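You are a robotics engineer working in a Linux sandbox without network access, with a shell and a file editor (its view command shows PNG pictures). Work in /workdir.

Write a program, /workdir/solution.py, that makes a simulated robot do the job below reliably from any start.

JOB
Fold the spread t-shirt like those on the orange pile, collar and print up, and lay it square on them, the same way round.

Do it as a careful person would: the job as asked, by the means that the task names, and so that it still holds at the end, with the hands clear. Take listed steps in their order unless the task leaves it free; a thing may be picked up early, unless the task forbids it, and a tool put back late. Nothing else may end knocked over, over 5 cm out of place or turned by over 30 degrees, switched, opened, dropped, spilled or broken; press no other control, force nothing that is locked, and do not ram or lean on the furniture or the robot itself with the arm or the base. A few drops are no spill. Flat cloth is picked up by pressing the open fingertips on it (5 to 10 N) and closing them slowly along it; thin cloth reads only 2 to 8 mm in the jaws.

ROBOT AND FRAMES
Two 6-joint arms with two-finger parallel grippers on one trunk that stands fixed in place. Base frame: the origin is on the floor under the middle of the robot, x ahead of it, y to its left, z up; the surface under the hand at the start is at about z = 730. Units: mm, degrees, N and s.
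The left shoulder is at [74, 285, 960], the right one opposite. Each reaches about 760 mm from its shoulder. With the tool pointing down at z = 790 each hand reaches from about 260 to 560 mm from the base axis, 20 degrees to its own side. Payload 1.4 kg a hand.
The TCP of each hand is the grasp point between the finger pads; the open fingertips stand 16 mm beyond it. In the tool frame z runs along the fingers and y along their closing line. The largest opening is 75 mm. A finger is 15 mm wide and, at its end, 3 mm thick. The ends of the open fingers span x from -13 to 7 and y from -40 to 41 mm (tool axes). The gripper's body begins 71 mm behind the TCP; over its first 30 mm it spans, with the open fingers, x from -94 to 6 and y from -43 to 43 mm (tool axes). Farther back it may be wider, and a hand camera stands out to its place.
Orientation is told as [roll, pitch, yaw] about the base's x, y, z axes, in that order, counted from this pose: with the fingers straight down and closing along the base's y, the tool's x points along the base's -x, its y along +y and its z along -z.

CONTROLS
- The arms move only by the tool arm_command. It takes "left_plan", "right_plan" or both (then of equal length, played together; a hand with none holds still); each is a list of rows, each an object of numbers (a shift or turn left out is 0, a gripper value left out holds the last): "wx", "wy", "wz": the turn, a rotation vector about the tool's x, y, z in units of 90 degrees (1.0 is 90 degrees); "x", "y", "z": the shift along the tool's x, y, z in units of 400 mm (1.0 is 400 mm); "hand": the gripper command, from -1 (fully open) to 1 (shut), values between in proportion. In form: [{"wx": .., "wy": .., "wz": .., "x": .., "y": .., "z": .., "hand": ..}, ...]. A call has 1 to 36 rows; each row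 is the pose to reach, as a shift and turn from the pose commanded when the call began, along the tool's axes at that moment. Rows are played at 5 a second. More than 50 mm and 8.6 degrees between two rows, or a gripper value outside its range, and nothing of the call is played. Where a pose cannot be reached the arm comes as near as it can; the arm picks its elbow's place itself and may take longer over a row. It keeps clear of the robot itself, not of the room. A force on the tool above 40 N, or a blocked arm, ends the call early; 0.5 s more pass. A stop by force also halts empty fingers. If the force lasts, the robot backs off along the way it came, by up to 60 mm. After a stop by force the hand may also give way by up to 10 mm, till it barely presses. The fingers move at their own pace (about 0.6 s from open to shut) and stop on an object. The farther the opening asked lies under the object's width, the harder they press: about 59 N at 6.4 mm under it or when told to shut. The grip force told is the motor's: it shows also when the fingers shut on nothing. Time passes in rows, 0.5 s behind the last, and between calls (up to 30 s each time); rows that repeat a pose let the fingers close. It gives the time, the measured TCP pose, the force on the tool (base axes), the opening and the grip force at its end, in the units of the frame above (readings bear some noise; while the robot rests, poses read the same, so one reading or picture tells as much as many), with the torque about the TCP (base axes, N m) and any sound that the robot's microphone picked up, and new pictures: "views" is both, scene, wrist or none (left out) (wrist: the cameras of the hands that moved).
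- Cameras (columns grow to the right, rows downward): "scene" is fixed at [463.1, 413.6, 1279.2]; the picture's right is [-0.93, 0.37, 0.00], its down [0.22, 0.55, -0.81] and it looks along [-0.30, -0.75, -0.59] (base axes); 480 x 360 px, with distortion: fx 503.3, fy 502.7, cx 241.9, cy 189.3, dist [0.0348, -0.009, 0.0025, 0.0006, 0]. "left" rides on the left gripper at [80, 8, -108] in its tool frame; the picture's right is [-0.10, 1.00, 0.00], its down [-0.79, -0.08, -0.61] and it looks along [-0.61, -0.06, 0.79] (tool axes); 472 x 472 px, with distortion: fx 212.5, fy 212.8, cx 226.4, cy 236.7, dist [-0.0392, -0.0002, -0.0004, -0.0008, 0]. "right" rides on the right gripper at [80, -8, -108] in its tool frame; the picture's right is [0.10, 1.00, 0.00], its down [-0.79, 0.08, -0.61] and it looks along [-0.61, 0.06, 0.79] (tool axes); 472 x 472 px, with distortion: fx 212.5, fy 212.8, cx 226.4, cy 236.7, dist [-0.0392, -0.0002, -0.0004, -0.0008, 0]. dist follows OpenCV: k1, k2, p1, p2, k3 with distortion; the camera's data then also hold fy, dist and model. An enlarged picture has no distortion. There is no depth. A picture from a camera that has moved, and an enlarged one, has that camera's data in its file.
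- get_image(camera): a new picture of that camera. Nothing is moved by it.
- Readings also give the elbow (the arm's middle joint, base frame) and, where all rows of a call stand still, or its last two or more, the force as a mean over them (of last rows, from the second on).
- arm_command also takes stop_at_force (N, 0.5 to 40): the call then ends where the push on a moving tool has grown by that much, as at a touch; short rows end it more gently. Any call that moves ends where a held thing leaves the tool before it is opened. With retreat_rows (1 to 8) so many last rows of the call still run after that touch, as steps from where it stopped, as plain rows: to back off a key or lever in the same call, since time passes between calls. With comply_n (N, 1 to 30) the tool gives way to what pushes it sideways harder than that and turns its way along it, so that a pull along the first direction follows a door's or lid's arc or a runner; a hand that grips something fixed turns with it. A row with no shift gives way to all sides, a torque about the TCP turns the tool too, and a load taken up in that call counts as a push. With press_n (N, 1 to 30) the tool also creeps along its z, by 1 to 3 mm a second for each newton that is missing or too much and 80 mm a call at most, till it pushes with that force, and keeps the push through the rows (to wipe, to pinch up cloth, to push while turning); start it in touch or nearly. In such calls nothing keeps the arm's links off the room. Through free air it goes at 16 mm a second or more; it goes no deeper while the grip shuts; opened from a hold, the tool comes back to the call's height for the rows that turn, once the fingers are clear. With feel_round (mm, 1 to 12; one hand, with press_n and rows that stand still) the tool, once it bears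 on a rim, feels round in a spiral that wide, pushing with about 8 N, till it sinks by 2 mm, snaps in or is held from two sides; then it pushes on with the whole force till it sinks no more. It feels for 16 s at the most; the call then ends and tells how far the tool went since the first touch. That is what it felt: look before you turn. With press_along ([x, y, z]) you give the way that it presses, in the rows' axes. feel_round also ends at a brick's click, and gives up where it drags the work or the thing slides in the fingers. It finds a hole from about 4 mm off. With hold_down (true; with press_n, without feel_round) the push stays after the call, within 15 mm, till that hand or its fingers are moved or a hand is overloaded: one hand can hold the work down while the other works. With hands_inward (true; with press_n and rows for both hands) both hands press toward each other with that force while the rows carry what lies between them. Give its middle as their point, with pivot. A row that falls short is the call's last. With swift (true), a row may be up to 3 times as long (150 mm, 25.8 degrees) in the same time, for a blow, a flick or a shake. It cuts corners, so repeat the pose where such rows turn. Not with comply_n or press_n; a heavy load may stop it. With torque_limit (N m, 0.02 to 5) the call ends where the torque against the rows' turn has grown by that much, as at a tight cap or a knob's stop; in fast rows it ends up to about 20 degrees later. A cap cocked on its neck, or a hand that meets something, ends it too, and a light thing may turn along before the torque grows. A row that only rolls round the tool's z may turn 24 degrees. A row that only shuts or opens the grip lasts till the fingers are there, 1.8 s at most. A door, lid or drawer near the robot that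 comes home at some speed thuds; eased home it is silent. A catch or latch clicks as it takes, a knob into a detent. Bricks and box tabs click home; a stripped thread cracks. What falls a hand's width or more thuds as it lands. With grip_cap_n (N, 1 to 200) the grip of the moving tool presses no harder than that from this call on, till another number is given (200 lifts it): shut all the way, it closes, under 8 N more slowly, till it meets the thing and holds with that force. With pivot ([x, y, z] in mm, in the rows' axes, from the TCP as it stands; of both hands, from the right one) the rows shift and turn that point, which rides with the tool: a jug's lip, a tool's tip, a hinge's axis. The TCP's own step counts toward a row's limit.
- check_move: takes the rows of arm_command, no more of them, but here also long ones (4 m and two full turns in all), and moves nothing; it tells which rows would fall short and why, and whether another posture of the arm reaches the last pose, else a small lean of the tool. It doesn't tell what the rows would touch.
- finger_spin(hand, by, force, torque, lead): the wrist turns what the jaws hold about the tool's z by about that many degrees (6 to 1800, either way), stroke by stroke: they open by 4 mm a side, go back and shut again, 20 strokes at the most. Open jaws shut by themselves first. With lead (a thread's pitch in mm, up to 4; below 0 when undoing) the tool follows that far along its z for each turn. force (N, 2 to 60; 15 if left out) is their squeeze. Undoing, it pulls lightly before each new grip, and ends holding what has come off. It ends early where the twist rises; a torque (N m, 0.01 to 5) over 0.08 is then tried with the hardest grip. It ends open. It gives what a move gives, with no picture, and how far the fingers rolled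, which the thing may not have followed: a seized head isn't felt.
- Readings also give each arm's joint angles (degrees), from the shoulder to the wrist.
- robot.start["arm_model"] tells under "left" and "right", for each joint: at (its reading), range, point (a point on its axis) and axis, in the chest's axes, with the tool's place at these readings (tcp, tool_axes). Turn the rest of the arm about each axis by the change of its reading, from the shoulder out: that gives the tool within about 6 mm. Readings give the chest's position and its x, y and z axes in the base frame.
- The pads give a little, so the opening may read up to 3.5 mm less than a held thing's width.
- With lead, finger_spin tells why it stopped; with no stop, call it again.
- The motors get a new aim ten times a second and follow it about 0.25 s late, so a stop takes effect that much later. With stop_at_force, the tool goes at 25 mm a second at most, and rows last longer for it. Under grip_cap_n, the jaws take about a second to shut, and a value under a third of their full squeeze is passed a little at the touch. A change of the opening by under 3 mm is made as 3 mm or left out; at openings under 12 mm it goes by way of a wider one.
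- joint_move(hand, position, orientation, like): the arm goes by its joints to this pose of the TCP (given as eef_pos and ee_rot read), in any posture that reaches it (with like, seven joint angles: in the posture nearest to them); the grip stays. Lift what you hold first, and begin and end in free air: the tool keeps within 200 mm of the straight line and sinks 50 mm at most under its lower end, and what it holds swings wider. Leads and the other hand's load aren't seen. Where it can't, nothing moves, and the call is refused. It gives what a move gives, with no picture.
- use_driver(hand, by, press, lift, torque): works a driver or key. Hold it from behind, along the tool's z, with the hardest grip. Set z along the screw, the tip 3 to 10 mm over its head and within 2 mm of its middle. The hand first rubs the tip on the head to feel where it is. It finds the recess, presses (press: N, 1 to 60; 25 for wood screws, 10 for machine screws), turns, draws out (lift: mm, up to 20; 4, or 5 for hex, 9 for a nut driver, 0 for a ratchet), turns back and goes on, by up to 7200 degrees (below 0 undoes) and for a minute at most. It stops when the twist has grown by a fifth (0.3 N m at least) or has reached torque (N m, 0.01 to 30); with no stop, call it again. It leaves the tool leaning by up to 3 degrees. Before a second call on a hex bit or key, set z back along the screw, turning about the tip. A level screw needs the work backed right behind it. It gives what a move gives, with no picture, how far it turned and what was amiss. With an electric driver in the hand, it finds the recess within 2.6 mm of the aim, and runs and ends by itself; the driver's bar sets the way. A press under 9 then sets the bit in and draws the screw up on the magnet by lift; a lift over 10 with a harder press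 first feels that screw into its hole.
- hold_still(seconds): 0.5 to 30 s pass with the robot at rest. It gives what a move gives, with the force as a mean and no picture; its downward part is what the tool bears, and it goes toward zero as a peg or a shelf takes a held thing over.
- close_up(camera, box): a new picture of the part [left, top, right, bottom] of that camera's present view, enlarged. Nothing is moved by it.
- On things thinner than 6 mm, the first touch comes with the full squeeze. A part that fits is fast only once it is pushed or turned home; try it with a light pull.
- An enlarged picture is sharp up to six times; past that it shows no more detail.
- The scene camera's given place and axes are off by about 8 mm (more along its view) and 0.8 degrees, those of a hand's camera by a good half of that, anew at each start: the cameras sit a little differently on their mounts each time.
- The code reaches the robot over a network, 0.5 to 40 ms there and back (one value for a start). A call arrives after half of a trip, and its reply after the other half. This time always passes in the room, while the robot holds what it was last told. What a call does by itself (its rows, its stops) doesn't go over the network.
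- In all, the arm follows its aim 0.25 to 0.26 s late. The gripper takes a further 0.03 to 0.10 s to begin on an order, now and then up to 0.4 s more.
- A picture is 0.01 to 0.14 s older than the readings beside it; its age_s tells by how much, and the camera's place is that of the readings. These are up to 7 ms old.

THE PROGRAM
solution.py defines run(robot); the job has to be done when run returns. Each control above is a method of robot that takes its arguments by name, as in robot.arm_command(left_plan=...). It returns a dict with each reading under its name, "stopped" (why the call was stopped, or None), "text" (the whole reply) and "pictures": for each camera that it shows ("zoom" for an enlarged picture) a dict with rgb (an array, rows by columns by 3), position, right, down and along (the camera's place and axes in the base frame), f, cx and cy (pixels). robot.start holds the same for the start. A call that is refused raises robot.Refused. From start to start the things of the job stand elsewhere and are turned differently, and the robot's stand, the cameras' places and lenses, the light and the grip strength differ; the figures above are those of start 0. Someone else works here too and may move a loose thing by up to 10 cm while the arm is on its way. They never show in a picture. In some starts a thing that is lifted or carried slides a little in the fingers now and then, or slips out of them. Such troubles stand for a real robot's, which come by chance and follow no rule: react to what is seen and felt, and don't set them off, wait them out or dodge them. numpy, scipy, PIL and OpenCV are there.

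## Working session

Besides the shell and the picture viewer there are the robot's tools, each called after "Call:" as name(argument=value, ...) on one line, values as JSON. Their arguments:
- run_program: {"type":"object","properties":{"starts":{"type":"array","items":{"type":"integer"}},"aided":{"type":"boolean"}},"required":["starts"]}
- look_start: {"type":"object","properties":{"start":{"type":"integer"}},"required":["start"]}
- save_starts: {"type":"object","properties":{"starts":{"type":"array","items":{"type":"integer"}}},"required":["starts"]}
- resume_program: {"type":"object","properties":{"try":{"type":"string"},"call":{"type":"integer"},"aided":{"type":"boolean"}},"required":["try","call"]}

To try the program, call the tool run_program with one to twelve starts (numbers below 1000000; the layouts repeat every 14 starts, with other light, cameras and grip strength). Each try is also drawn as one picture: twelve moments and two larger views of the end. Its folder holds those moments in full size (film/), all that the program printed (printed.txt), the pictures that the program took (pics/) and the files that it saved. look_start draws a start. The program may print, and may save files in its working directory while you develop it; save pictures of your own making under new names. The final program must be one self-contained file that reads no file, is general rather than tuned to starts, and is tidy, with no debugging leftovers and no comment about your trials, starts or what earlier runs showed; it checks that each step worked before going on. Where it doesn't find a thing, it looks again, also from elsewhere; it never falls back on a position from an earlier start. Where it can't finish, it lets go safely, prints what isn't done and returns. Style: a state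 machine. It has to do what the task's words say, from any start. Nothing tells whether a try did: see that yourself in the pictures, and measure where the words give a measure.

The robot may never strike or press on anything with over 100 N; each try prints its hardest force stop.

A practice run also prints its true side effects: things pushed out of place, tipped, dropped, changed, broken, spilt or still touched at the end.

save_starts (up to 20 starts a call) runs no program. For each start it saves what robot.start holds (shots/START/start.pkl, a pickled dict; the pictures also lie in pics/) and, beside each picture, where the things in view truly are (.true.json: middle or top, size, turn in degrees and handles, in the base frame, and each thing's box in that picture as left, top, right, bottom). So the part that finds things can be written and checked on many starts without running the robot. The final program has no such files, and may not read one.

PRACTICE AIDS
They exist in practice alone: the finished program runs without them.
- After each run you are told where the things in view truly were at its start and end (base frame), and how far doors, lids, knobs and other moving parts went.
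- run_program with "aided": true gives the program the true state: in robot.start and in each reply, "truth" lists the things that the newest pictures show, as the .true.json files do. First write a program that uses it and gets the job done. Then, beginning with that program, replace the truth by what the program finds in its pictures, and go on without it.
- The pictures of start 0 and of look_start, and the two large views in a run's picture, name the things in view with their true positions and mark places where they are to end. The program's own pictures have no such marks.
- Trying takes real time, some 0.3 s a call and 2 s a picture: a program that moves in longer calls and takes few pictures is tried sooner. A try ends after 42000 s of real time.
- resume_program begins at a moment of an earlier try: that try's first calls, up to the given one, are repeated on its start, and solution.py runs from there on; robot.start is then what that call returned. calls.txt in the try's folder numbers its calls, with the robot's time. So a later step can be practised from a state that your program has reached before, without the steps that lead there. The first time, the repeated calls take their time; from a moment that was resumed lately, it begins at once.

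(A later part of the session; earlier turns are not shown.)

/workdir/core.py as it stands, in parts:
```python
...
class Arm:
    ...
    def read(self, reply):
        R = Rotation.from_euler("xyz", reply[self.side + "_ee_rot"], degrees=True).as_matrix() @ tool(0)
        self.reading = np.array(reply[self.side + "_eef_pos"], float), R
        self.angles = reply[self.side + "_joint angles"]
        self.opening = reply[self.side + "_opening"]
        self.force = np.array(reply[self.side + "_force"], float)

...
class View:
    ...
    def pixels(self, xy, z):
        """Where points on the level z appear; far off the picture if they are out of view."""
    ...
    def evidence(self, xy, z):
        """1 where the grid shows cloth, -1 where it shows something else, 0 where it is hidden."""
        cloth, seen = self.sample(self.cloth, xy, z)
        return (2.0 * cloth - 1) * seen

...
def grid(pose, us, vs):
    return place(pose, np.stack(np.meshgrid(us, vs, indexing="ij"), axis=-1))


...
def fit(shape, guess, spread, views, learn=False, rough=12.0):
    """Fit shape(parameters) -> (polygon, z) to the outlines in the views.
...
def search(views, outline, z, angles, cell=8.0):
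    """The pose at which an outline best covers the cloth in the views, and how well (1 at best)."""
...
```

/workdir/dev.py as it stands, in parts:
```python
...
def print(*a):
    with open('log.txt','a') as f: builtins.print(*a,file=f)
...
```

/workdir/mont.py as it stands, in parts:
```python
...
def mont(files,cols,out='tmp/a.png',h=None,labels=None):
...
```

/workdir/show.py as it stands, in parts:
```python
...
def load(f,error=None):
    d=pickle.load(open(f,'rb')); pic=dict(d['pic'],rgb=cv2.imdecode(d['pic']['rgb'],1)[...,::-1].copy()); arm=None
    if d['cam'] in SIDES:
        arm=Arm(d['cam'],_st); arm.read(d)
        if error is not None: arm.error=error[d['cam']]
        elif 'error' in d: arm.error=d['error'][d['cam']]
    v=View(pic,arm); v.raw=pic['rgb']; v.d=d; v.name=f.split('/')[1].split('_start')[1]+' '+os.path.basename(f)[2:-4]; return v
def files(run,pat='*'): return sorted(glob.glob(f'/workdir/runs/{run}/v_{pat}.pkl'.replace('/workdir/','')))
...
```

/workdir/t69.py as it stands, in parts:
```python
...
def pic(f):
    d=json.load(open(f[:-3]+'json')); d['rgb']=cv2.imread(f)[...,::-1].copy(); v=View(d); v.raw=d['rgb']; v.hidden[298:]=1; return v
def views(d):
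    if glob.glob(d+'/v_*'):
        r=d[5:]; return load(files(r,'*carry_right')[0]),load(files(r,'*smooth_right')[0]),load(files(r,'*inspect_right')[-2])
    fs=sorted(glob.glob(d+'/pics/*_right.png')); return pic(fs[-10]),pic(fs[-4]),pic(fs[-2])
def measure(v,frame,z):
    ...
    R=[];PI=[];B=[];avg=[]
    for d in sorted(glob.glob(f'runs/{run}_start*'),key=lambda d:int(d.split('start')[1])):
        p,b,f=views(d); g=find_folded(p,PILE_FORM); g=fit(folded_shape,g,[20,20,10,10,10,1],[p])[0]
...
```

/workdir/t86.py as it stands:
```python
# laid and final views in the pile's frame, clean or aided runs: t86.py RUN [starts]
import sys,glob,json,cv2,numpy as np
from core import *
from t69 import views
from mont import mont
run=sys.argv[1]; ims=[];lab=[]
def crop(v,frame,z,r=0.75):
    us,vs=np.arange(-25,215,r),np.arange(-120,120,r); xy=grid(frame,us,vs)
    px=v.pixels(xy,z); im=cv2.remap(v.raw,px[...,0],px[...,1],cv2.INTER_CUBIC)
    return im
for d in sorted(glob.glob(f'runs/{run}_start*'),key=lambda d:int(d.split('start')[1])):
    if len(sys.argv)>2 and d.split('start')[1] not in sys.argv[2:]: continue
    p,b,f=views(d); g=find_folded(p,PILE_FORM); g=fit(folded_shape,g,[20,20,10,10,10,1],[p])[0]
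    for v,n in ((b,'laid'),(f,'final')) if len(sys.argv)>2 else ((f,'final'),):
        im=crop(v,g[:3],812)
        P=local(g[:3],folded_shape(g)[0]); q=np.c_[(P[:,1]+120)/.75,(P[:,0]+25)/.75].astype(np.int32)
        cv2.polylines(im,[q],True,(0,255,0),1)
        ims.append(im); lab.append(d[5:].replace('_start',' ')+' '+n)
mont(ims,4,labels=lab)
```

View /workdir/tmp/a1.png

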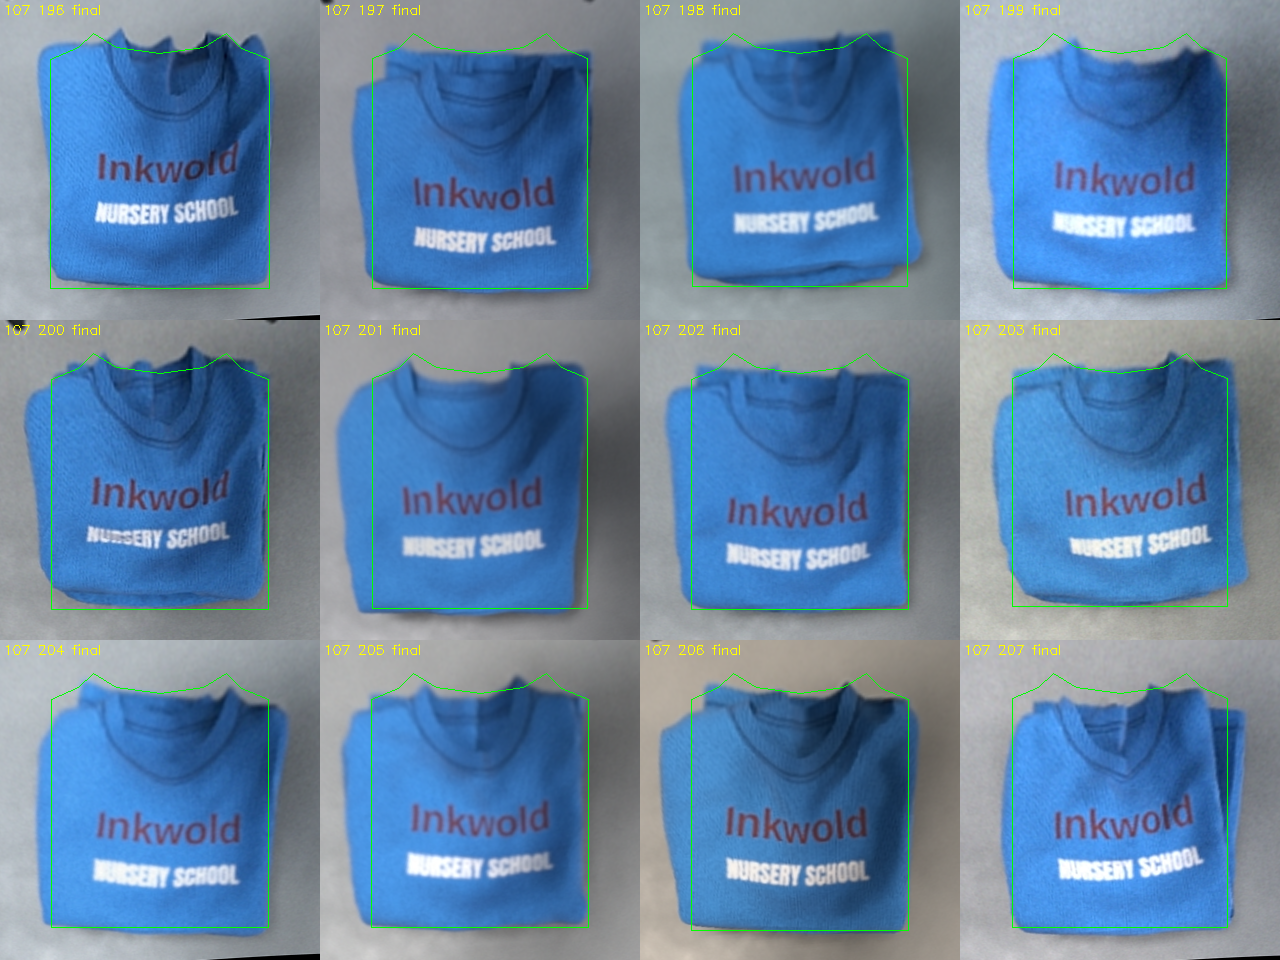

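View /workdir/tmp/a2.png

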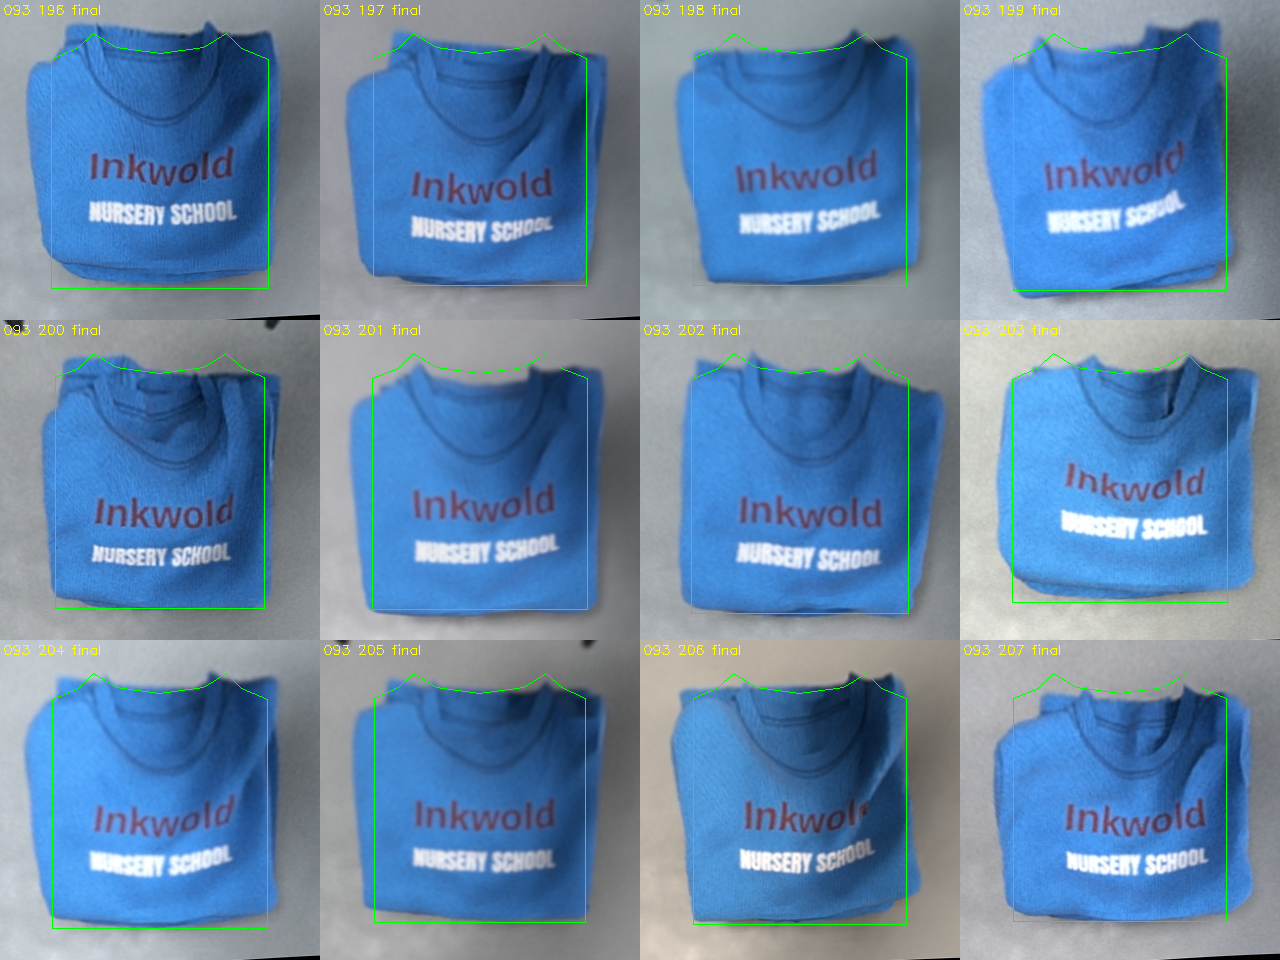

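```bash
cd /workdir && diff tmp/src093/p5_job.py p5_job.py; cat > t87.py <<'EOF'
# bundles on the table in their own frame, clean or aided runs: t87.py RUN...
import sys,glob,json,cv2,numpy as np
from core import *
from t69 import pic
from show import load,files
from mont import mont
ims=[];lab=[]
for run in sys.argv[1:]:
  for d in sorted(glob.glob(f'runs/{run}_start*'),key=lambda d:int(d.split('start')[1])):
    if glob.glob(d+'/v_*'): v=load(files(d[5:],'*carry_right')[2])
    else: v=pic(sorted(glob.glob(d+'/pics/*_right.png'))[-9])
    xy=grid(np.zeros(3),np.arange(300,650,4.),np.arange(-120,250,4.)); c=xy[v.evidence(xy,748)>0].mean(0)
    g=np.r_[c+(0,90),-88,182,168,748]; g=fit(folded_shape,g,[30,30,15,15,10,1],[v],rough=20.)[0]
    r=1.0;us,vs=np.arange(-25,215,r),np.arange(-110,110,r); px=v.pixels(grid(g[:3],us,vs),750)
    ims.append(cv2.remap(v.raw,px[...,0],px[...,1],cv2.INTER_CUBIC)); lab.append(d[5:].replace('_start',' ')+' %d %d'%tuple(g[3:5]))
mont([i[...,::-1] for i in ims],6,labels=lab)
EOF
python t87.py 093 107; cat mont.py
```

```text
7c7
< WIDTH, DEPTH, THICKNESS = 170.0, 182.0, 30.0  # of the folded shirt
---
> WIDTH, DEPTH, THICKNESS = 164.0, 182.0, 30.0  # of the folded shirt
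20c20
< FLIP_GRIPS, FLIP_OPENING = {"left": (368.0, FOLD + 5), "right": (60.0, FOLD + 5)}, 50.0
---
> FLIP_GRIPS, FLIP_OPENING = {"left": (368.0, FOLD + 3), "right": (60.0, FOLD + 3)}, 50.0
51a52
> COLLAR_PASS = [((95, 35), 31), ((-15, 35), 26)]  # a fingertip's way over the folded shirt, as place and height
65c66
< STROKES = [((-70, 10), 90), ((-70, -10), -90), ((-78, 55), 170), ((-78, -55), -170)]
---
> STROKES = [((-70, 10), 90), ((-70, -10), -90), ((-78, 55), 170), ((-78, -55), -170), ((-145, 52), 90)]
356a358,366
>     def brush_collar(self):
>         """Pass a fingertip just over the far shoulder, to turn it forward if it has stayed folded back."""
>         arm = self.arms["right"]
>         start, end = (arm.holding(at(place(self.shirt, uv), TABLE + z), tool(self.shirt[2] + 90)) for uv, z in COLLAR_PASS)
>         self.hands.move({"right": [raised(start, 70), raised(start, 25)]}, {"right": SHUT})
>         sag = arm.goal[0][2] - arm.pose[0][2]
>         self.note("sag", sag)
>         self.hands.move({"right": [raised(start, sag), raised(end, sag), raised(end, 60)]}, step=22.0)
> 
569a580
>         self.brush_collar()
import sys,cv2,numpy as np,os
def mont(files,cols,out='tmp/a.png',h=None,labels=None):
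    if os.path.exists(out): os.remove(out)
    files=[f for f in files if not isinstance(f,str) or os.path.exists(f)]
    ims=[cv2.imread(f) if isinstance(f,str) else f for f in files]
    if h:
        o=[]
        for i in ims:
            k=h/max(i.shape[:2]); o.append(cv2.resize(i,None,fx=k,fy=k,interpolation=cv2.INTER_AREA))
        ims=o
    H=max(i.shape[0] for i in ims); W=max(i.shape[1] for i in ims)
    rows=(len(ims)+cols-1)//cols; M=np.zeros((rows*H,cols*W,3),np.uint8)
    for k,i in enumerate(ims):
        r,c=divmod(k,cols); M[r*H:r*H+i.shape[0],c*W:c*W+i.shape[1]]=i
        lab=labels[k] if labels else (files[k].split('/')[1].split('_')[-1]+' '+files[k].split('/')[-1][:-4] if isinstance(files[k],str) else '')
        cv2.putText(M,lab,(c*W+3,r*H+14),0,0.45,(0,255,255),1)
    cv2.imwrite(out,M)
if __name__=='__main__':
    mont(sys.argv[3:],int(sys.argv[1]),h=int(sys.argv[2]) or None)/workdir/t87.py:12: RuntimeWarning: Mean of empty slice.
  xy=grid(np.zeros(3),np.arange(300,650,4.),np.arange(-120,250,4.)); c=xy[v.evidence(xy,748)>0].mean(0)
numpy/_core/_methods.py:136: RuntimeWarning: invalid value encountered in divide
  ret = um.true_divide(
Traceback (most recent call last):
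  File "/workdir/t87.py", line 15, in <module>
    ims.append(cv2.remap(v.raw,px[...,0],px[...,1],cv2.INTER_CUBIC)); lab.append(d[5:].replace('_start',' ')+' %d %d'%tuple(g[3:5]))
                                                                                                             ~~~~~~~~^~~~~~~~~~~~~~
ValueError: cannot convert float NaN to integer
```

View /workdir/tmp/a.png

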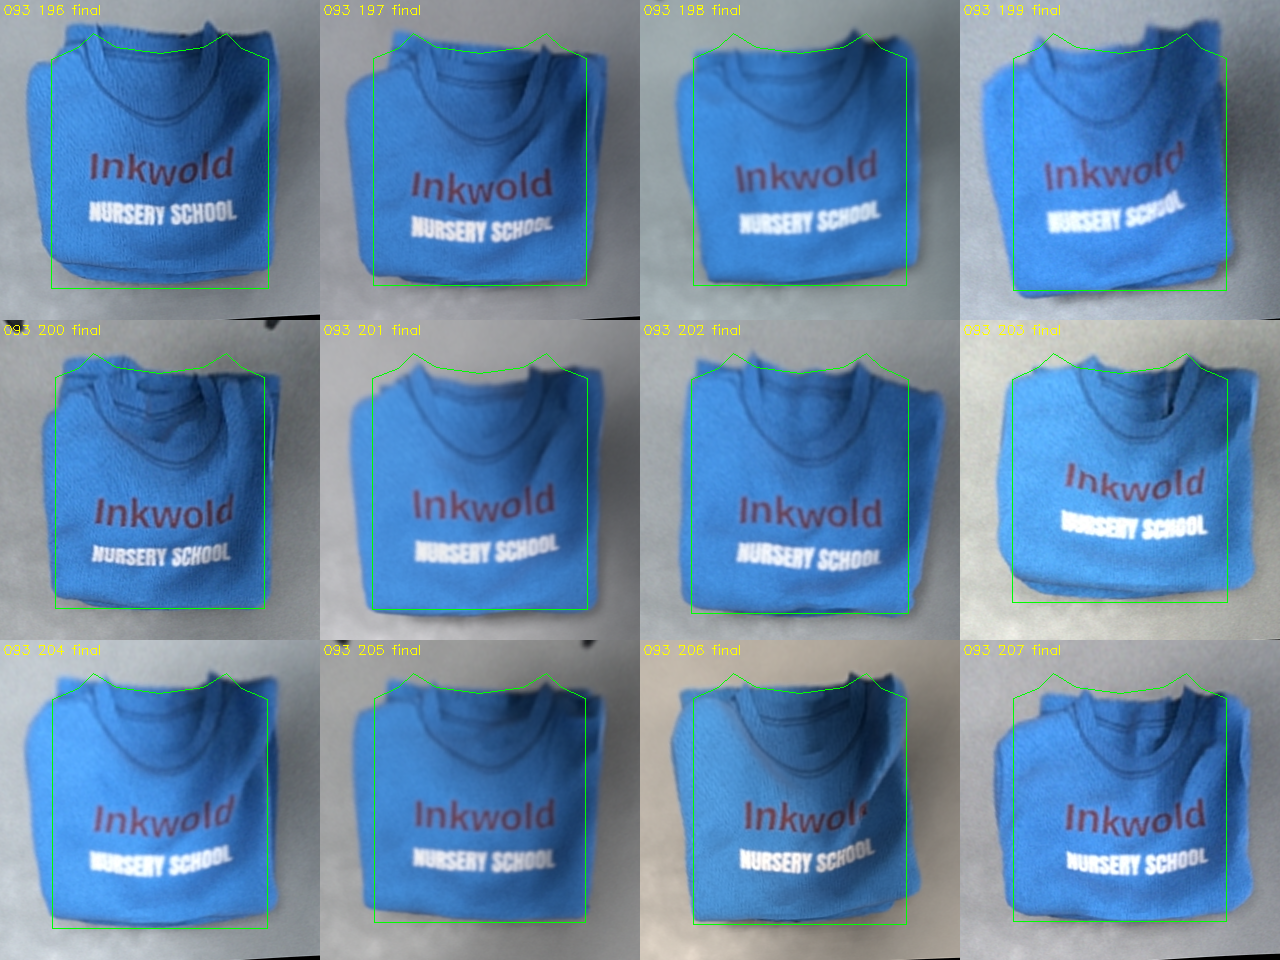

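```bash
cd /workdir && ls runs/093_start196/pics | grep png | tail -16 | tr '\n' ' '; sed -i 's/\[-9\])/[-8])/; s/mont(\[i\[...,::-1\] for i in ims\]/mont(ims/' t87.py; sed -i 's/v.raw,px\[...,0\],px\[...,1\],cv2.INTER_CUBIC))/v.raw,px[...,0],px[...,1],cv2.INTER_CUBIC)[...,::-1])/' t87.py; sed -i 's/    return im$/    return im[...,::-1].copy()/' t86.py; python t87.py 093 107
```

```text
085_left.png 090_left.png 097_right.png 102_right.png 108_left.png 110_left.png 119_right.png 121_right.png 123_right.png 126_right.png 128_right.png 141_right.png 147_right.png 149_right.png 179_right.png 181_right.png 
```

View /workdir/tmp/a.png

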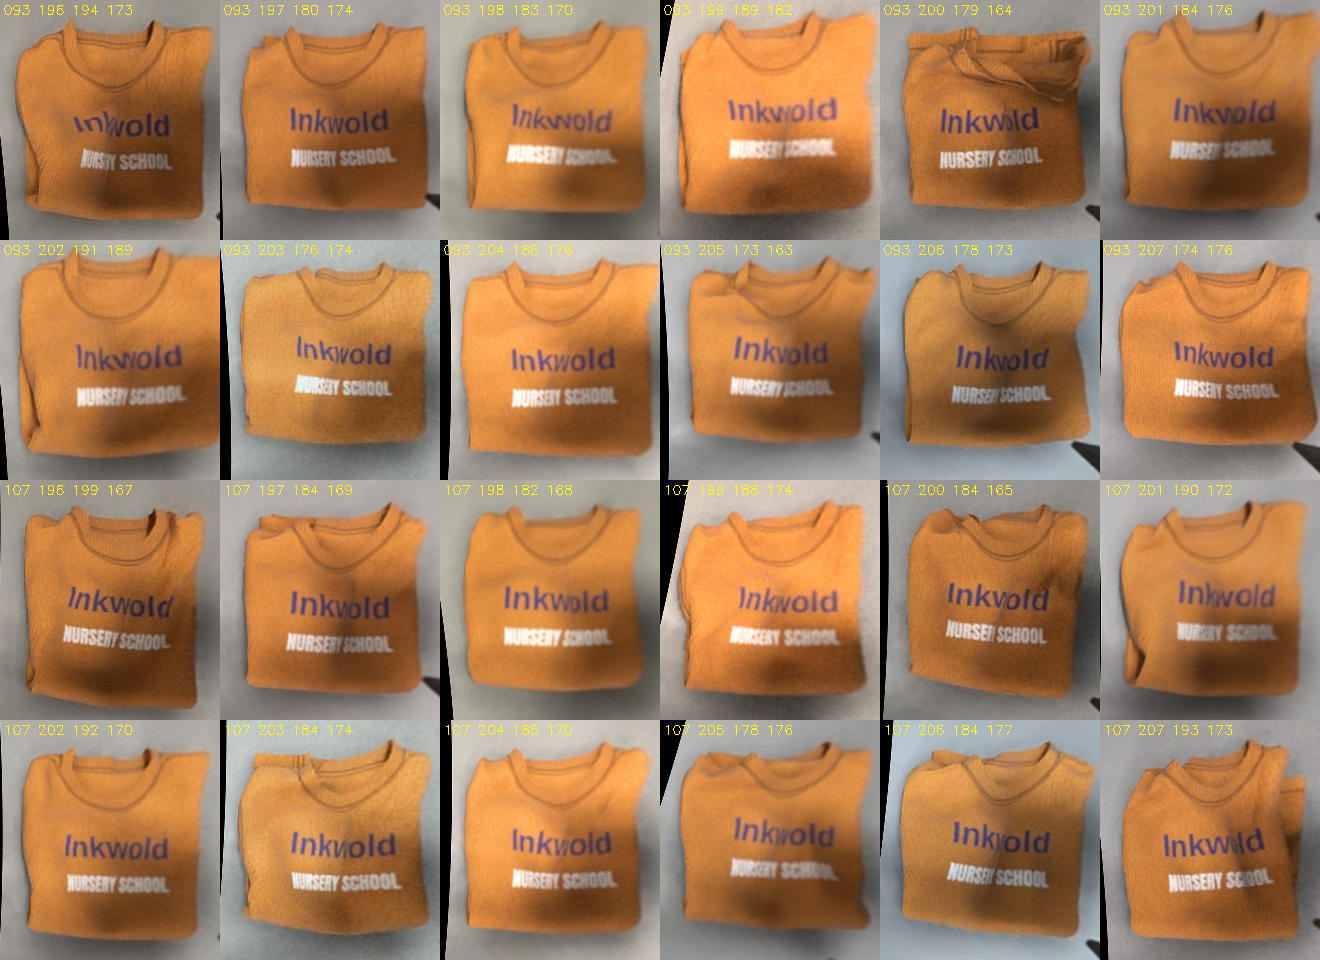

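```bash
cd /workdir && sed -n '/== halve/,/== carry/p' runs/107_start207/log.txt | cut -c1-190; cat t68.py; python - <<'EOF'
import json,glob
from show import *
v=load(files('107_start207','*carry_right')[2]); print([t for t in v.d['truth'] if 'neck' in t])
EOF
```

```text
== halve after call 89
  #90 t95.6 r758 l tip[447,254,990] err[0,1,-3] told[-3,-4,13] F[1,0,-1] op 75.0/0 | r tip[445,-81,991] err[0,1,-1] told[-6,-3,5] F[4,2,2] op 75.0/0 
  > located [ 479.3 -104.4   87.5   77.3   82.7   74.7   84.3] 1.0 1.0
  #94 t98.2 r762 r tip[313,-427,977] err[-2,3,2] told[-3,-2,-2] F[0,0,0] op 75.0/0 
  #95 t101.0 r764 l tip[410,-80,815] err[-1,2,-5] told[-1,-1,-8] F[0,-1,1] op 75.0/0 
  > tracked left [-6.2  4.7  0.1] 1.0
  #97 t102.3 r765 l tip[408,-82,782] err[5,-1,0] told[-4,-2,-6] F[-4,6,0] op 48.0/0 
  #98 t103.0 r766 l tip[406,-80,765] err[4,0,6] told[-7,1,-18] F[0,0,1] op 48.0/0 
  #99 t103.7 r766 l tip[405,-79,751] err[3,1,4] told[-7,1,-17] F[1,0,1] op 48.0/0 
  #100 t105.0 r775 l tip[399,-74,727] err[-3,6,-8] told[-12,8,-26] F[-3,4,5] op 48.0/0 
  #101 t105.8 r784 l tip[399,-74,726] err[-3,6,-8] told[-15,11,-33] F[-1,1,7] op 48.0/0 
  > pressed 0.94
  > overhang left 29
  #103 t108.0 r816 l tip[413,-62,727] err[-14,-4,-7] told[-4,21,-34] F[-3,-1,11] op 3.1/56 
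      T mid [480  88 737] top 759 neck [467 -90 732] hem [466 285 513 285] slv [405 -10 526   3]
  #104 t108.7 r825 l tip[413,-62,727] err[-14,-4,-7] told[-4,21,-34] F[-3,0,10] op 3.1/55 
  #106 t110.8 r860 l tip[413,-56,741] err[0,5,0] told[1,-8,7] F[3,-2,1] op 2.9/56 
      T mid [473  85 737] top 765 neck [467 -76 747] hem [462 280 508 280] slv [399 -14 518   3]
  #107 t114.0 r902 r tip[543,-89,812] err[-8,0,-8] told[5,4,-5] F[-3,-1,0] op 75.0/0 
      T mid [471  81 737] top 767 neck [469 -80 747] hem [456 277 503 277] slv [400 -19 517   0]
  > tracked right [-9.5  7.4  0.2] 0.63
  #109 t115.0 r918 r tip[538,-86,780] err[-5,-3,-3] told[1,3,-3] F[-6,-4,0] op 48.0/0 
  #110 t115.7 r928 r tip[546,-83,769] err[2,-1,9] told[-2,2,-17] F[2,0,1] op 48.0/0 
  #111 t116.5 r939 r tip[543,-85,751] err[0,-2,4] told[-4,2,-17] F[0,-1,2] op 48.0/0 
  #112 t117.8 r959 r tip[544,-83,741] err[1,-1,6] told[-21,-6,-41] F[-6,-4,11] op 47.8/0 
  > pressed 0.81
  > overhang right 22
  #114 t120.1 r993 r tip[536,-69,741] err[8,-5,6] told[-28,-1,-41] F[4,-1,13] op 2.3/56 
      T mid [474  78 737] top 769 neck [471 -92 745] hem [454 273 501 276] slv [402 -22 520  -3]
  #115 t120.8 r1003 r tip[536,-69,741] err[8,-5,6] told[-28,-1,-41] F[3,-2,12] op 2.3/56 
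  > grips [39.1 58. ] [-6.3  4.5] [ 35.2 -58.3] [-9.5  7.6]
  #117 t126.0 r1077 l tip[423,-39,842] err[2,2,-3] told[-1,-2,9] F[4,-3,-1] op 2.9/56 | r tip[556,-44,849] err[-2,1,0] told[4,1,-6] F[-7,-2,0] op 2.3/56 
      T mid [460 -32 762] top 860 neck [483 -60 849] hem [426  98 473 103] slv [410 -41 484 -43]
  > hem [450.6 103.3  92.5] [-37.8   3.3   4.6] [1.] 98
  #119 t127.2 r1094 l tip[395,-42,842] err[0,1,-3] told[0,-2,8] F[4,-3,0] op 2.9/56 | r tip[530,-37,844] err[-2,-1,-5] told[1,5,12] F[5,2,0] op 2.3/56 
      T mid [448 -28 761] top 859 neck [459 -58 845] hem [426  99 473 103] slv [388 -46 460 -19]
  > hem [447.4 103.1  91.6] [-3.2 -0.2 -0.9] [1.] 91
  #121 t129.3 r1127 l tip[381,75,752] err[-4,2,-1] told[-1,1,-9] F[1,0,2] op 2.9/56 | r tip[519,64,755] err[-4,-2,3] told[-1,1,-18] F[0,-1,2] op 2.3/56 
      T mid [442  18 743] top 772 neck [449  55 763] hem [429  99 473 103] slv [381  48 451  16]
  #125 t134.9 r1201 l tip[384,76,751] err[-2,3,-2] told[-3,0,-8] F[1,1,2] op 17.8/0 | r tip[525,67,757] err[1,1,5] told[-6,-2,-19] F[0,0,3] op 40.3/0 
      T mid [445  18 743] top 773 neck [451  54 770] hem [431 100 479 103] slv [384  48 453  16]
  #126 t136.9 r1224 l tip[382,90,867] err[7,-1,2] told[-4,-1,6] F[1,1,-2] op 17.8/0 | r tip[534,89,861] err[5,1,-1] told[-8,-6,6] F[3,2,0] op 40.3/0 
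      T mid [444  19 744] top 785 neck [452  71 773] hem [431 100 478 104] slv [383  49 453  16]
  #127 t138.6 r1229 l tip[390,234,924] err[7,-6,-3] told[-7,11,0] F[-3,0,-1] op 17.8/0 
  #128 t140.1 r1230 l tip[315,429,973] err[1,-1,-1] told[-1,1,9] F[0,0,-2] op 17.8/0 
  #129 t142.2 r1231 r tip[485,18,783] err[0,-1,-3] told[-3,0,-11] F[0,0,1] op 0.0/40 
  > sag 2.79
  #130 t144.8 r1252 r tip[482,131,808] err[1,2,-8] told[-1,3,22] F[0,-1,-2] op 0.0/40 
      T mid [444  21 743] top 768 neck [437 117 744] hem [431 101 478 104] slv [383  49 453  16]
== carry after call 130
# what explains where the neck lands: t68.py RUN...
import sys,glob,re,numpy as np,pickle
np.set_printoptions(precision=2,suppress=True,linewidth=200)
def T(l):
    g=[np.array(x.split(),float) for x in re.findall(r'\[([^\]]*)\]',l)]
    return dict(mid=g[0],neck=g[1],hem=g[2].reshape(2,2),slv=g[3].reshape(2,2))
rows=[]
for run,LAND in (('068',33),('069',46),('070',40)):
  for d in sorted(glob.glob(f'runs/{run}_start*')):
    L=open(d+'/log.txt').read().split('\n')
    try: i=[k for k,l in enumerate(L) if l.startswith('  > hem')][0]
    except IndexError: continue
    j=[k for k,l in enumerate(L) if k>i and l.startswith('== ')][0]
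    g=[l for l in L[:i] if '> grips' in l][-1]; g=np.array(' '.join(re.findall(r'\[([^\]]*)\]',g)).split(),float)
    top=[T(l) for l in L[:i] if ' T mid' in l][-1]; after=[T(l) for l in L[i:j] if ' T mid' in l]
    hem=np.array(re.findall(r'\[([^\]]*)\]',L[i])[0].split(),float)
    land=[l for l in L[i:j] if ' tip[' in l][0]; tips=np.array([x.split(',') for x in re.findall(r'tip\[([^\]]*)\]',land)],float); op=[float(x) for x in re.findall(r'op ([\d.]+)',land)]
    e=np.array([np.cos(np.radians(hem[2])),np.sin(np.radians(hem[2]))]); n=np.array([e[1],-e[0]])
    a=after[0]; b=after[-1]
    end=[T(l) for l in L if ' T mid' in l][-1]
    fin=end['neck'][0]-end['hem'][:,0].mean()
    r=dict(name=d[5:],LAND=LAND,ul=g[0],ur=g[4],opl=op[0],opr=op[1],hemerr=(hem[:2]-top['hem'].mean(0))@e,tl=(tips[0,:2]-hem[:2])@e+LAND,tr=(tips[1,:2]-hem[:2])@e+LAND,drag=(a['hem'].mean(0)-top['hem'].mean(0))@e,
       neckland=(a['neck'][:2]-tips[:,:2].mean(0))@e,nz=a['neck'][2]-730,rel=(b['hem'].mean(0)-a['hem'].mean(0))@e,nh=(b['neck'][:2]-b['hem'].mean(0))@e+LAND,fin=fin+LAND,midh=(b['mid'][:2]-b['hem'].mean(0))@e+LAND/4)
    rows.append(r)
K=[k for k in rows[0] if k!='name']
print(' '*12,*['%7s'%k for k in K])
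for r in rows: print(r['name'],*['%7.1f'%r[k] for k in K])
X=np.array([[r[k] for k in K] for r in rows]); print(' '*12,*['%7.1f'%x for x in X.mean(0)]); print(' '*12,*['%7.1f'%x for x in X.std(0)])
print('corr w/ fin ',*['%7.2f'%np.corrcoef(X[:,i],X[:,K.index('fin')])[0,1] for i in range(len(K))])
for cols in (['ul','ur'],['hemerr'],['drag'],['ul','ur','hemerr','drag','tl','tr'],['ul','ur','tl','tr','opl','opr']):
    A=np.c_[X[:,[K.index(c) for c in cols]],np.ones(len(X))]; y=X[:,K.index('fin')]; w=np.linalg.lstsq(A,y,rcond=None)[0]; print(cols,w,(y-A@w).std().round(1))
[{'name': 'orange t-shirt', 'centre': [444.0, 21.0, 743.0], 'corners': [[367.0, -59.0, 742.0], [528.0, -62.0, 747.0], [542.0, 101.0, 743.0], [377.0, 108.0, 735.0]], 'top_z': 768.0, 'own_corners': [[431.0, 101.0, 742.0], [478.0, 104.0, 737.0], [383.0, 49.0, 745.0], [453.0, 16.0, 735.0]], 'lies_open': 0.27, 'neck': [437.0, 117.0, 744.0]}]
```

```bash
cd /workdir && cat > t88.py <<'EOF'
# neck vs hem (lateral, along) by stage: t88.py RUN...
import sys,glob,re,numpy as np
np.set_printoptions(precision=0,suppress=True,linewidth=200)
def T(l):
    g=[np.array(x.split(),float) for x in re.findall(r'\[([^\]]*)\]',l)]
    return dict(mid=g[0],neck=g[1],hem=g[2].reshape(2,2),slv=g[3].reshape(2,2),top=float(re.search(r'top (\d+)',l)[1]))
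for run in sys.argv[1:]:
  R=[]
  print(run,'       vl  vr | landed lat,al | released lat,al,z,top | carry-start lat,al,z,top | laid lat al z top | final lat al z top')
  for d in sorted(glob.glob(f'runs/{run}_start*')):
    L=open(d+'/log.txt').read().split('\n')
    i=[k for k,l in enumerate(L) if l.startswith('  > hem')][-1]
    hem=np.array(re.findall(r'\[([^\]]*)\]',L[i])[0].split(),float)
    g=[l for l in L[:i] if '> grips' in l][-1]; g=np.array(' '.join(re.findall(r'\[([^\]]*)\]',g)).split(),float)
    def last(k): return [T(l) for l in L[:k] if ' T mid' in l][-1]
    def idx(s): return [k for k,l in enumerate(L) if l.startswith(s)][-1]
    pile=np.array(re.findall(r'\[([^\]]*)\]',L[idx('  > pile [')])[0].split(),float)
    def m(t,ang,z0):
        e=np.array([np.cos(np.radians(ang)),np.sin(np.radians(ang))]); n=np.array([e[1],-e[0]]); q=t['neck'][:2]-t['hem'].mean(0)
        return [q@n,q@e,t['neck'][2]-z0,t['top']-z0]
    land=[T(l) for l in L[i:] if ' T mid' in l][0]
    sag=[k for k,l in enumerate(L) if l.startswith('  > sag')]
    c=idx('== carry')
    r=np.r_[g[1],g[5],m(land,hem[2],730)[:2],m(last(sag[-1] if sag else c),hem[2],730),m(last(c),hem[2],730),m(last(idx('== smooth')),pile[2]+180,790),m(last(len(L)),pile[2]+180,790)]
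    R.append(r); print(d[5:],*['%4d'%x+(' |' if k in(1,3,7,11,15) else '') for k,x in enumerate(r)])
  for f in (np.mean,np.std): print(' '*12,*['%4d'%round(x)+(' |' if k in(1,3,7,11,15) else '') for k,x in enumerate(f(R,0))])
EOF
python t88.py 070 107
```

```text
070        vl  vr | landed lat,al | released lat,al,z,top | carry-start lat,al,z,top | laid lat al z top | final lat al z top
070_start148   42  -68 |    0  -44 |    0    4    8   47 |    0    4    8   47 |    0   -3    7   49 |   -2   -3    7   39
070_start149   66  -60 |   -4  -55 |  -10   21    4   38 |  -10   21    4   38 |   -3    7   20   47 |   -8    5   19   45
070_start150   66  -66 |    0  -62 |    0  -11   11   38 |    0  -11   11   38 |    1  -32    6   39 |    0  -35    7   33
070_start151   45  -59 |    5  -57 |   -2   11   11   41 |   -2   11   11   41 |    1   -2    8   47 |    0   -2   10   43
070_start153   59  -64 |    5  -47 |   22   10    6   47 |   22   10    6   47 |   26   -6   13   43 |   23   -8   11   30
070_start155   40  -63 |   21  -39 |   12   -2    7   46 |   12   -2    7   46 |    6  -10    7   38 |    5  -10    7   36
070_start156   55  -55 |    9  -42 |   -3   -8    7   45 |   -3   -8    7   45 |   -9  -11    6   41 |   -8  -10    7   38
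070_start157   48  -60 |   11  -48 |    4    5    8   39 |    4    5    8   39 |    4  -15   12   48 |   -2  -13    9   35
070_start158   52  -61 |   -1  -36 |    4    3    8   48 |    4    3    8   48 |    5   -8    7   40 |    2  -10    7   35
070_start161   68  -52 |    5  -44 |    0  -19    5   41 |    0  -19    5   41 |    0   -9    7   48 |   -3  -11    6   47
070_start166   54  -54 |   15  -44 |   18   -9    8   40 |   18   -9    8   40 |   19  -15    7   48 |   15  -14    6   41
070_start168   40  -67 |   -8  -54 |   -8   -4    8   40 |   -8   -4    8   40 |  -11  -28    8   48 |  -16  -29    7   43
               53  -61 |    5  -48 |    3    0    8   42 |    3    0    8   42 |    3  -11    9   45 |    0  -12    9   39
               10    5 |    8    7 |   10   11    2    4 |   10   11    2    4 |   10   10    4    4 |   10   11    3    5
107        vl  vr | landed lat,al | released lat,al,z,top | carry-start lat,al,z,top | laid lat al z top | final lat al z top
107_start196   51  -41 |   -3  -41 |    0   40    2   39 |    0   40    2   39 |   13   22   19   38 |    2   24   16   34
107_start197   64  -55 |    9  -37 |    0    1   16   37 |    0    1   16   37 |   -2  -20    7   40 |   -3  -19    7   33
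107_start198   57  -57 |   11  -49 |   -4   11    8   40 |   -4   11    8   40 |    3  -15   22   41 |   -4  -16   18   33
107_start199   58  -49 |   26  -45 |   21   17    8   48 |   15   28    4   43 |   23   11   15   43 |   21    9   12   38
107_start200   42  -43 |    3  -36 |  -14   15   11   39 |  -14   15   11   39 |   -4    4   33   41 |   -9    2   22   37
107_start201   64  -52 |   13  -38 |   -1   37    2   51 |   -1   37    2   51 |    6   16    6   41 |    1   15    8   32
107_start202   47  -60 |    2  -30 |   -7   15   15   41 |   -7   15   15   41 |    0  -10   14   40 |   -1  -10   14   33
107_start203   68  -56 |   12  -61 |    5   -5   19   48 |    5   -5   19   48 |    6  -15    7   50 |    6  -16    7   38
107_start204   63  -49 |   11  -50 |    2   10    8   39 |    2   10    8   39 |    2   -8    7   40 |    1   -8    7   32
107_start205   64  -57 |    9  -35 |   -4    2    9   42 |   -4    2    9   42 |    4   -4   26   42 |    2   -6   22   36
107_start206   58  -66 |    3  -31 |   -7    2   17   40 |   -8    7   20   40 |   -5   -9   15   42 |   -7   -8   11   32
107_start207   58  -58 |   -3  -45 |   -3  -30   43   55 |  -17   14   14   38 |   -3   -6   28   43 |   -8   -7   24   32
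               58  -54 |    8  -42 |   -1   10   13   43 |   -3   15   11   41 |    4   -3   17   42 |    0   -3   14   34
                7    7 |    8    8 |    8   18   10    6 |    8   13    6    4 |    8   13    9    3 |    8   13    6    2
```

```bash
cd /workdir && cat wrap.py && cat runs/070_start148/solution.py && cat build.sh && cat tmp/sol_051.py | head -60; ls runs/107_start205 | head -30; cat p4_motion.py
```

```text
"""Development wrapper: logs, pickles and variants around core.py."""
import os, pickle, time, traceback, glob, re, shutil
import numpy as np, cv2
import core
np.set_printoptions(precision=1,suppress=True,linewidth=200)
def log(*a):
    with open('log.txt','a') as f: print(*[round(float(x),2) if isinstance(x,float) else x for x in a],file=f)
class Spy:
    def __init__(s,robot): s.r=robot; s.start=robot.start; s.Refused=robot.Refused; s.job=None; s.state='start'; s.n=0; s.k=0; s.trace=[]; s.t0=time.time(); s.last=robot.start; s.keep(robot.start)
    def keep(s,rep):
        for name,pic in (rep.get('pictures') or {}).items():
            d={k:v for k,v in rep.items() if k not in('pictures','text','arm_model')}; d['cam']=name
            d['pic']=dict(pic,rgb=cv2.imencode('.png',pic['rgb'][...,::-1])[1])
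            if s.job: d['error']={h:a.error.copy() for h,a in s.job.arms.items()}
            pickle.dump(d,open('v_%03d_%s_%s.pkl'%(s.k,s.state,name),'wb')); s.k+=1
        for t in rep.get('truth') or []:
            if 'neck' in t:
                now=np.r_[t['centre'],t['top_z'],t['neck'],np.ravel([c[:2] for c in t['own_corners']])].astype(int)
                if np.abs(now-s.__dict__.get('tr',0)).max()>2: s.tr=now; log('      T mid',now[:3],'top',now[3],'neck',now[4:7],'hem',now[7:11],'slv',now[11:])
                break
    def __getattr__(s,name):
        f=getattr(s.r,name)
        def call(**kw):
            s.n+=1
            try: rep=f(**kw)
            except s.Refused as e: log('REFUSED',name,e); raise
            if name=='get_image': pass
            elif name=='check_move': log('  check',rep['text'][:200]); return rep
            elif name=='joint_move': log('  joint_move',kw['hand'],rep['stopped'])
            else:
                out=[]
                for h in core.SIDES:
                    if h+'_plan' in kw:
                        a=s.job.arms[h]; r=kw[h+'_plan'][-1]; p,R=a.told
                        told=(p+R@np.array([r['x'],r['y'],r['z']])*400,R@core.turn(np.array([r['wx'],r['wy'],r['wz']])*90))
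                        a.read(rep); s.trace.append(dict(n=s.n,state=s.state,side=h,told=told,before=a.told,reading=a.reading,goal=a.goal,pose=a.pose,F=rep[h+'_force'],M=rep[h+'_wrist_torque'],press='press_n' in kw,rows=len(kw[h+'_plan']),op=rep[h+'_opening'],stop=rep['stopped']))
                        out.append('%s tip%s err%s told%s F%s op %.1f/%.0f'%(h[0],a.tip.round().astype(int).tolist(),(a.pose[0]-a.goal[0]).round().astype(int).tolist(),(told[0]-a.reading[0]).round().astype(int).tolist(),np.round(rep[h+'_force']).astype(int).tolist(),rep[h+'_opening'],rep[h+'_grip_force']))
                log('  #%d t%.1f r%d %s%s'%(s.n,rep['time_s'],time.time()-s.t0,'P ' if 'press_n' in kw else '',' | '.join(out).replace(', ',',')),'STOP '+rep['stopped'] if rep['stopped'] else '')
                pickle.dump(s.trace,open('trace.pkl','wb'))
            s.last={**{k:v for k,v in s.last.items() if k not in('pictures','truth')},**rep}; s.keep(s.last)
            return rep
        return call
SOURCE='*'
def key(rep): return '%.1f_%.1f_%.1f'%(rep['time_s'],rep['left_eef_pos'][0],rep['right_eef_pos'][0])
def main(robot,vary=None,until=None):
    start=int(re.search(r'start(\d+)',os.getcwd()).group(1)); shutil.copy(core.__file__,'core_used.py')
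    if vary: log('variant',vary(start))
    core.Job.note=lambda self,*a: log('  >',*a); core.Job.note_look=lambda self,*c: self.hands.look(*c)
    spy=Spy(robot); state='survey'
    if robot.start['time_s']>1:
        saved=[pickle.load(open(f,'rb')) for f in glob.glob('/workdir/runs/%s_start%d/state_*.pkl'%(SOURCE,start))]
        t,state,blob=min(saved,key=lambda d:abs(d[0]-robot.start['time_s'])); job=pickle.loads(blob); job.hands.robot=spy; log('resumed',t,robot.start['time_s'],state)
    else: job=core.Job(spy)
    spy.job=job; n=0
    try:
        while state and state!=until and n<40:
            log('==',state,'after call',spy.n); spy.state=state; n+=1
            job.hands.robot=None; pickle.dump((spy.last['time_s'],state,pickle.dumps(job)),open('state_%02d_%s.pkl'%(n,state),'wb')); job.hands.robot=spy
            state=job.step(state) if hasattr(job,'step') else getattr(job,state)()
    except Exception as e:
        log(traceback.format_exc()); print(state,repr(e)[:150])
    print('end',state,'t=%.0f real=%.0f'%(spy.last['time_s'],time.time()-spy.t0))
import sys; sys.path.insert(0,'/workdir')
import wrap
def run(robot): wrap.main(robot)
cat p1_head.py p2_arm.py p3_vision.py p4_motion.py p5_job.py > core.py
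import sys; sys.path.insert(0,'/workdir')
import wrap as W, core, cv2, numpy as np
from core import *
W.SOURCE='050'
n=[0]
def zoom(job,side):
    n[0]+=1; cv2.imwrite('zoom_%02d_%s.png'%(n[0],side),job.hands.robot.r.close_up(camera=side,box=[160,150,320,270])['pictures']['zoom']['rgb'][...,::-1])
def pinch(self,poses,opening,slides):
    self.hands.go({side: raised(pose, 48) for side, pose in poses.items()}, dict.fromkeys(poses, opening))
    self.hands.press(poses, PINCH_FORCE); side=next(iter(poses)); zoom(self,side)
    before = {side: self.arms[side].tip[:2] for side in poses}
    for k in range(1,6):
        self.hands.slide({side:[at(slides[side],0)/5]},{side:[opening*(1-k/5)]}); zoom(self,side)
    if n[0]>=12 and side=='right': raise SystemExit
    self.hands.grip(dict.fromkeys(poses, SHUT))
    return before
core.Job.pinch=pinch
def run(robot):
    try: W.main(robot,until='carry')
    except SystemExit: pass
calls.txt
core_used.py
film
film.png
log.txt
pics
printed.txt
solution.py
state_01_survey.pkl
state_02_shift.pkl
state_03_shift.pkl
state_04_flip.pkl
state_05_side.pkl
state_06_halve.pkl
state_07_carry.pkl
state_08_lay.pkl
state_09_smooth.pkl
state_10_inspect.pkl
trace.pkl
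v_000_start_scene.pkl
v_001_start_right.pkl
v_002_start_left.pkl
v_003_survey_left.pkl
v_004_survey_right.pkl
v_005_survey_scene.pkl
v_006_survey_left.pkl
v_007_survey_right.pkl
v_008_survey_left.pkl
v_009_survey_right.pkl
v_010_survey_right.pkl

# ---------------------------------------------------------------- motion

OPEN, SHUT = 75.0, 0.0
HOVER = 85.0
PINCH_FORCE = 7.0
PARK = {"left": (np.array([310.0, 430.0, 990.0]), tool(0, 5)), "right": (np.array([310.0, -430.0, 990.0]), tool(0, 5))}


def raised(pose, lift):
    return pose[0] + UP * lift, pose[1]


def subdivide(starts, routes, step, spin):
    """Rows through the routes' poses, the same number for each hand, none longer than step and spin."""
    paths, last = {side: [] for side in routes}, dict(starts)
    for poses in zip(*routes.values()):
        legs = {side: (p - last[side][0], turn_of(last[side][1].T @ R)) for side, (p, R) in zip(routes, poses)}
        count = max(max(np.linalg.norm(shift) / step, np.linalg.norm(w) / spin) for shift, w in legs.values())
        for side, (shift, w) in legs.items():
            p, R = last[side]
            shares = np.linspace(0, 1, max(1, int(np.ceil(count))) + 1)[1:]
            paths[side] += [(p + shift * share, R @ turn(w * share)) for share in shares]
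        last = dict(zip(routes, poses))
    return paths


class Hands:
    """Both arms, moved through true poses in the base frame."""

    def __init__(self, robot):
        self.robot = robot
        self.arms = {side: Arm(side, robot.start) for side in SIDES}

    def views(self, reply):
        return [View(picture, self.arms.get(name)) for name, picture in reply["pictures"].items()]

    def look(self, *cameras):
        return [view for camera in cameras for view in self.views(self.robot.get_image(camera=camera))]

    def send(self, paths, openings=None):
        """Command these poses row by row; an opening is one width or a width for each row."""
        count = len(next(iter(paths.values())))
        for first in range(0, count, 36):
            plans = {side: [self.arms[side].row(*pose) for pose in path[first:first + 36]]
                     for side, path in paths.items()}
            for side, opening in (openings or {}).items():
                for row, width in zip(plans[side], np.broadcast_to(opening, count)[first:]):
                    row["hand"] = float(1 - 2 * width / OPEN)
            reply = self.robot.arm_command(**{side + "_plan": plan for side, plan in plans.items()})
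            for arm in self.arms.values():
                arm.read(reply)
            ended_early = reply["stopped"] or next((key for key in reply if "out of reach" in key), None)
            for side, path in paths.items():
                self.arms[side].told = self.arms[side].reading if ended_early else path[first:first + 36][-1]
            if ended_early:
                for side in paths:
                    self.arms[side].goal = self.arms[side].pose
                raise Trouble(ended_early)

    def move(self, routes, openings=None, step=42.0, spin=7.5, rest=0):
        """Go through each hand's poses in straight lines."""
        paths = subdivide({side: self.arms[side].goal for side in routes}, routes, step, spin)
        aims = {side: self.arms[side].aims(path + path[-1:] * rest) for side, path in paths.items()}
        for side, route in routes.items():
            self.arms[side].goal = route[-1]
        self.send(subdivide({side: self.arms[side].told for side in routes}, aims, 49.0, 8.4), openings)

    def possible(self, routes):
        """True if the robot itself sees no trouble in going through these poses."""
        plans = {side + "_plan": [arm.row(*arm.nudged(*pose, -arm.error[:6])) for pose in routes[side]]
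                 for side, arm in self.arms.items()}
        return "fall short" not in self.robot.check_move(**plans)["text"]

    def go(self, poses, openings=None, **pace):
        self.move({side: [pose] for side, pose in poses.items()}, openings, **pace)

    def reset(self):
        """Command each arm, in free air, to where it reads, so that its commanded pose is known exactly."""
        for side, arm in self.arms.items():
            p, R = arm.told = arm.reading
            orientation = Rotation.from_matrix(R @ tool(0).T).as_euler("xyz", degrees=True)
            arm.read(self.robot.joint_move(hand=side, position=p.tolist(), orientation=orientation.tolist(), like=arm.angles))
            arm.goal = arm.pose

    def grip(self, openings):
        self.send({side: [self.arms[side].told] * np.size(width) for side, width in openings.items()}, openings)

    def slide(self, shifts, openings):
        """Shift hands that bear on something, a row for each shift, without changing their push."""
        paths = {side: [(self.arms[side].told[0] + shift, self.arms[side].told[1]) for shift in rows] for side, rows in shifts.items()}
        for side, rows in shifts.items():
            self.arms[side].goal = self.arms[side].goal[0] + rows[-1], self.arms[side].goal[1]
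        self.send(paths, openings)

    def press(self, poses, force):
        """Come down from above onto these poses and bear on what lies there with about this force."""
        self.go({side: raised(pose, 25) for side, pose in poses.items()}, step=28.0)
        self.go({side: raised(pose, 12) for side, pose in poses.items()})
        arms = [self.arms[side] for side in poses]
        idle = {arm: np.clip(arm.force[2], -1, 3) for arm in arms}
        aims = {arm.side: arm.aims([raised(poses[arm.side], 3)]) for arm in arms}
        for arm in arms:
            arm.goal = poses[arm.side]
            aims[arm.side].append(arm.bearing_down(aims[arm.side][0], force))
        for _ in range(4):
            self.send(subdivide({arm.side: arm.told for arm in arms}, aims, 12.0, 4.0))
            short = {arm: np.clip(force + idle[arm] - arm.force[2], -4, 4) for arm in arms}
            if max(map(abs, short.values())) < 2.0:
                break
            aims = {arm.side: [arm.bearing_down(arm.told, 0.8 * short[arm])] for arm in arms}
```

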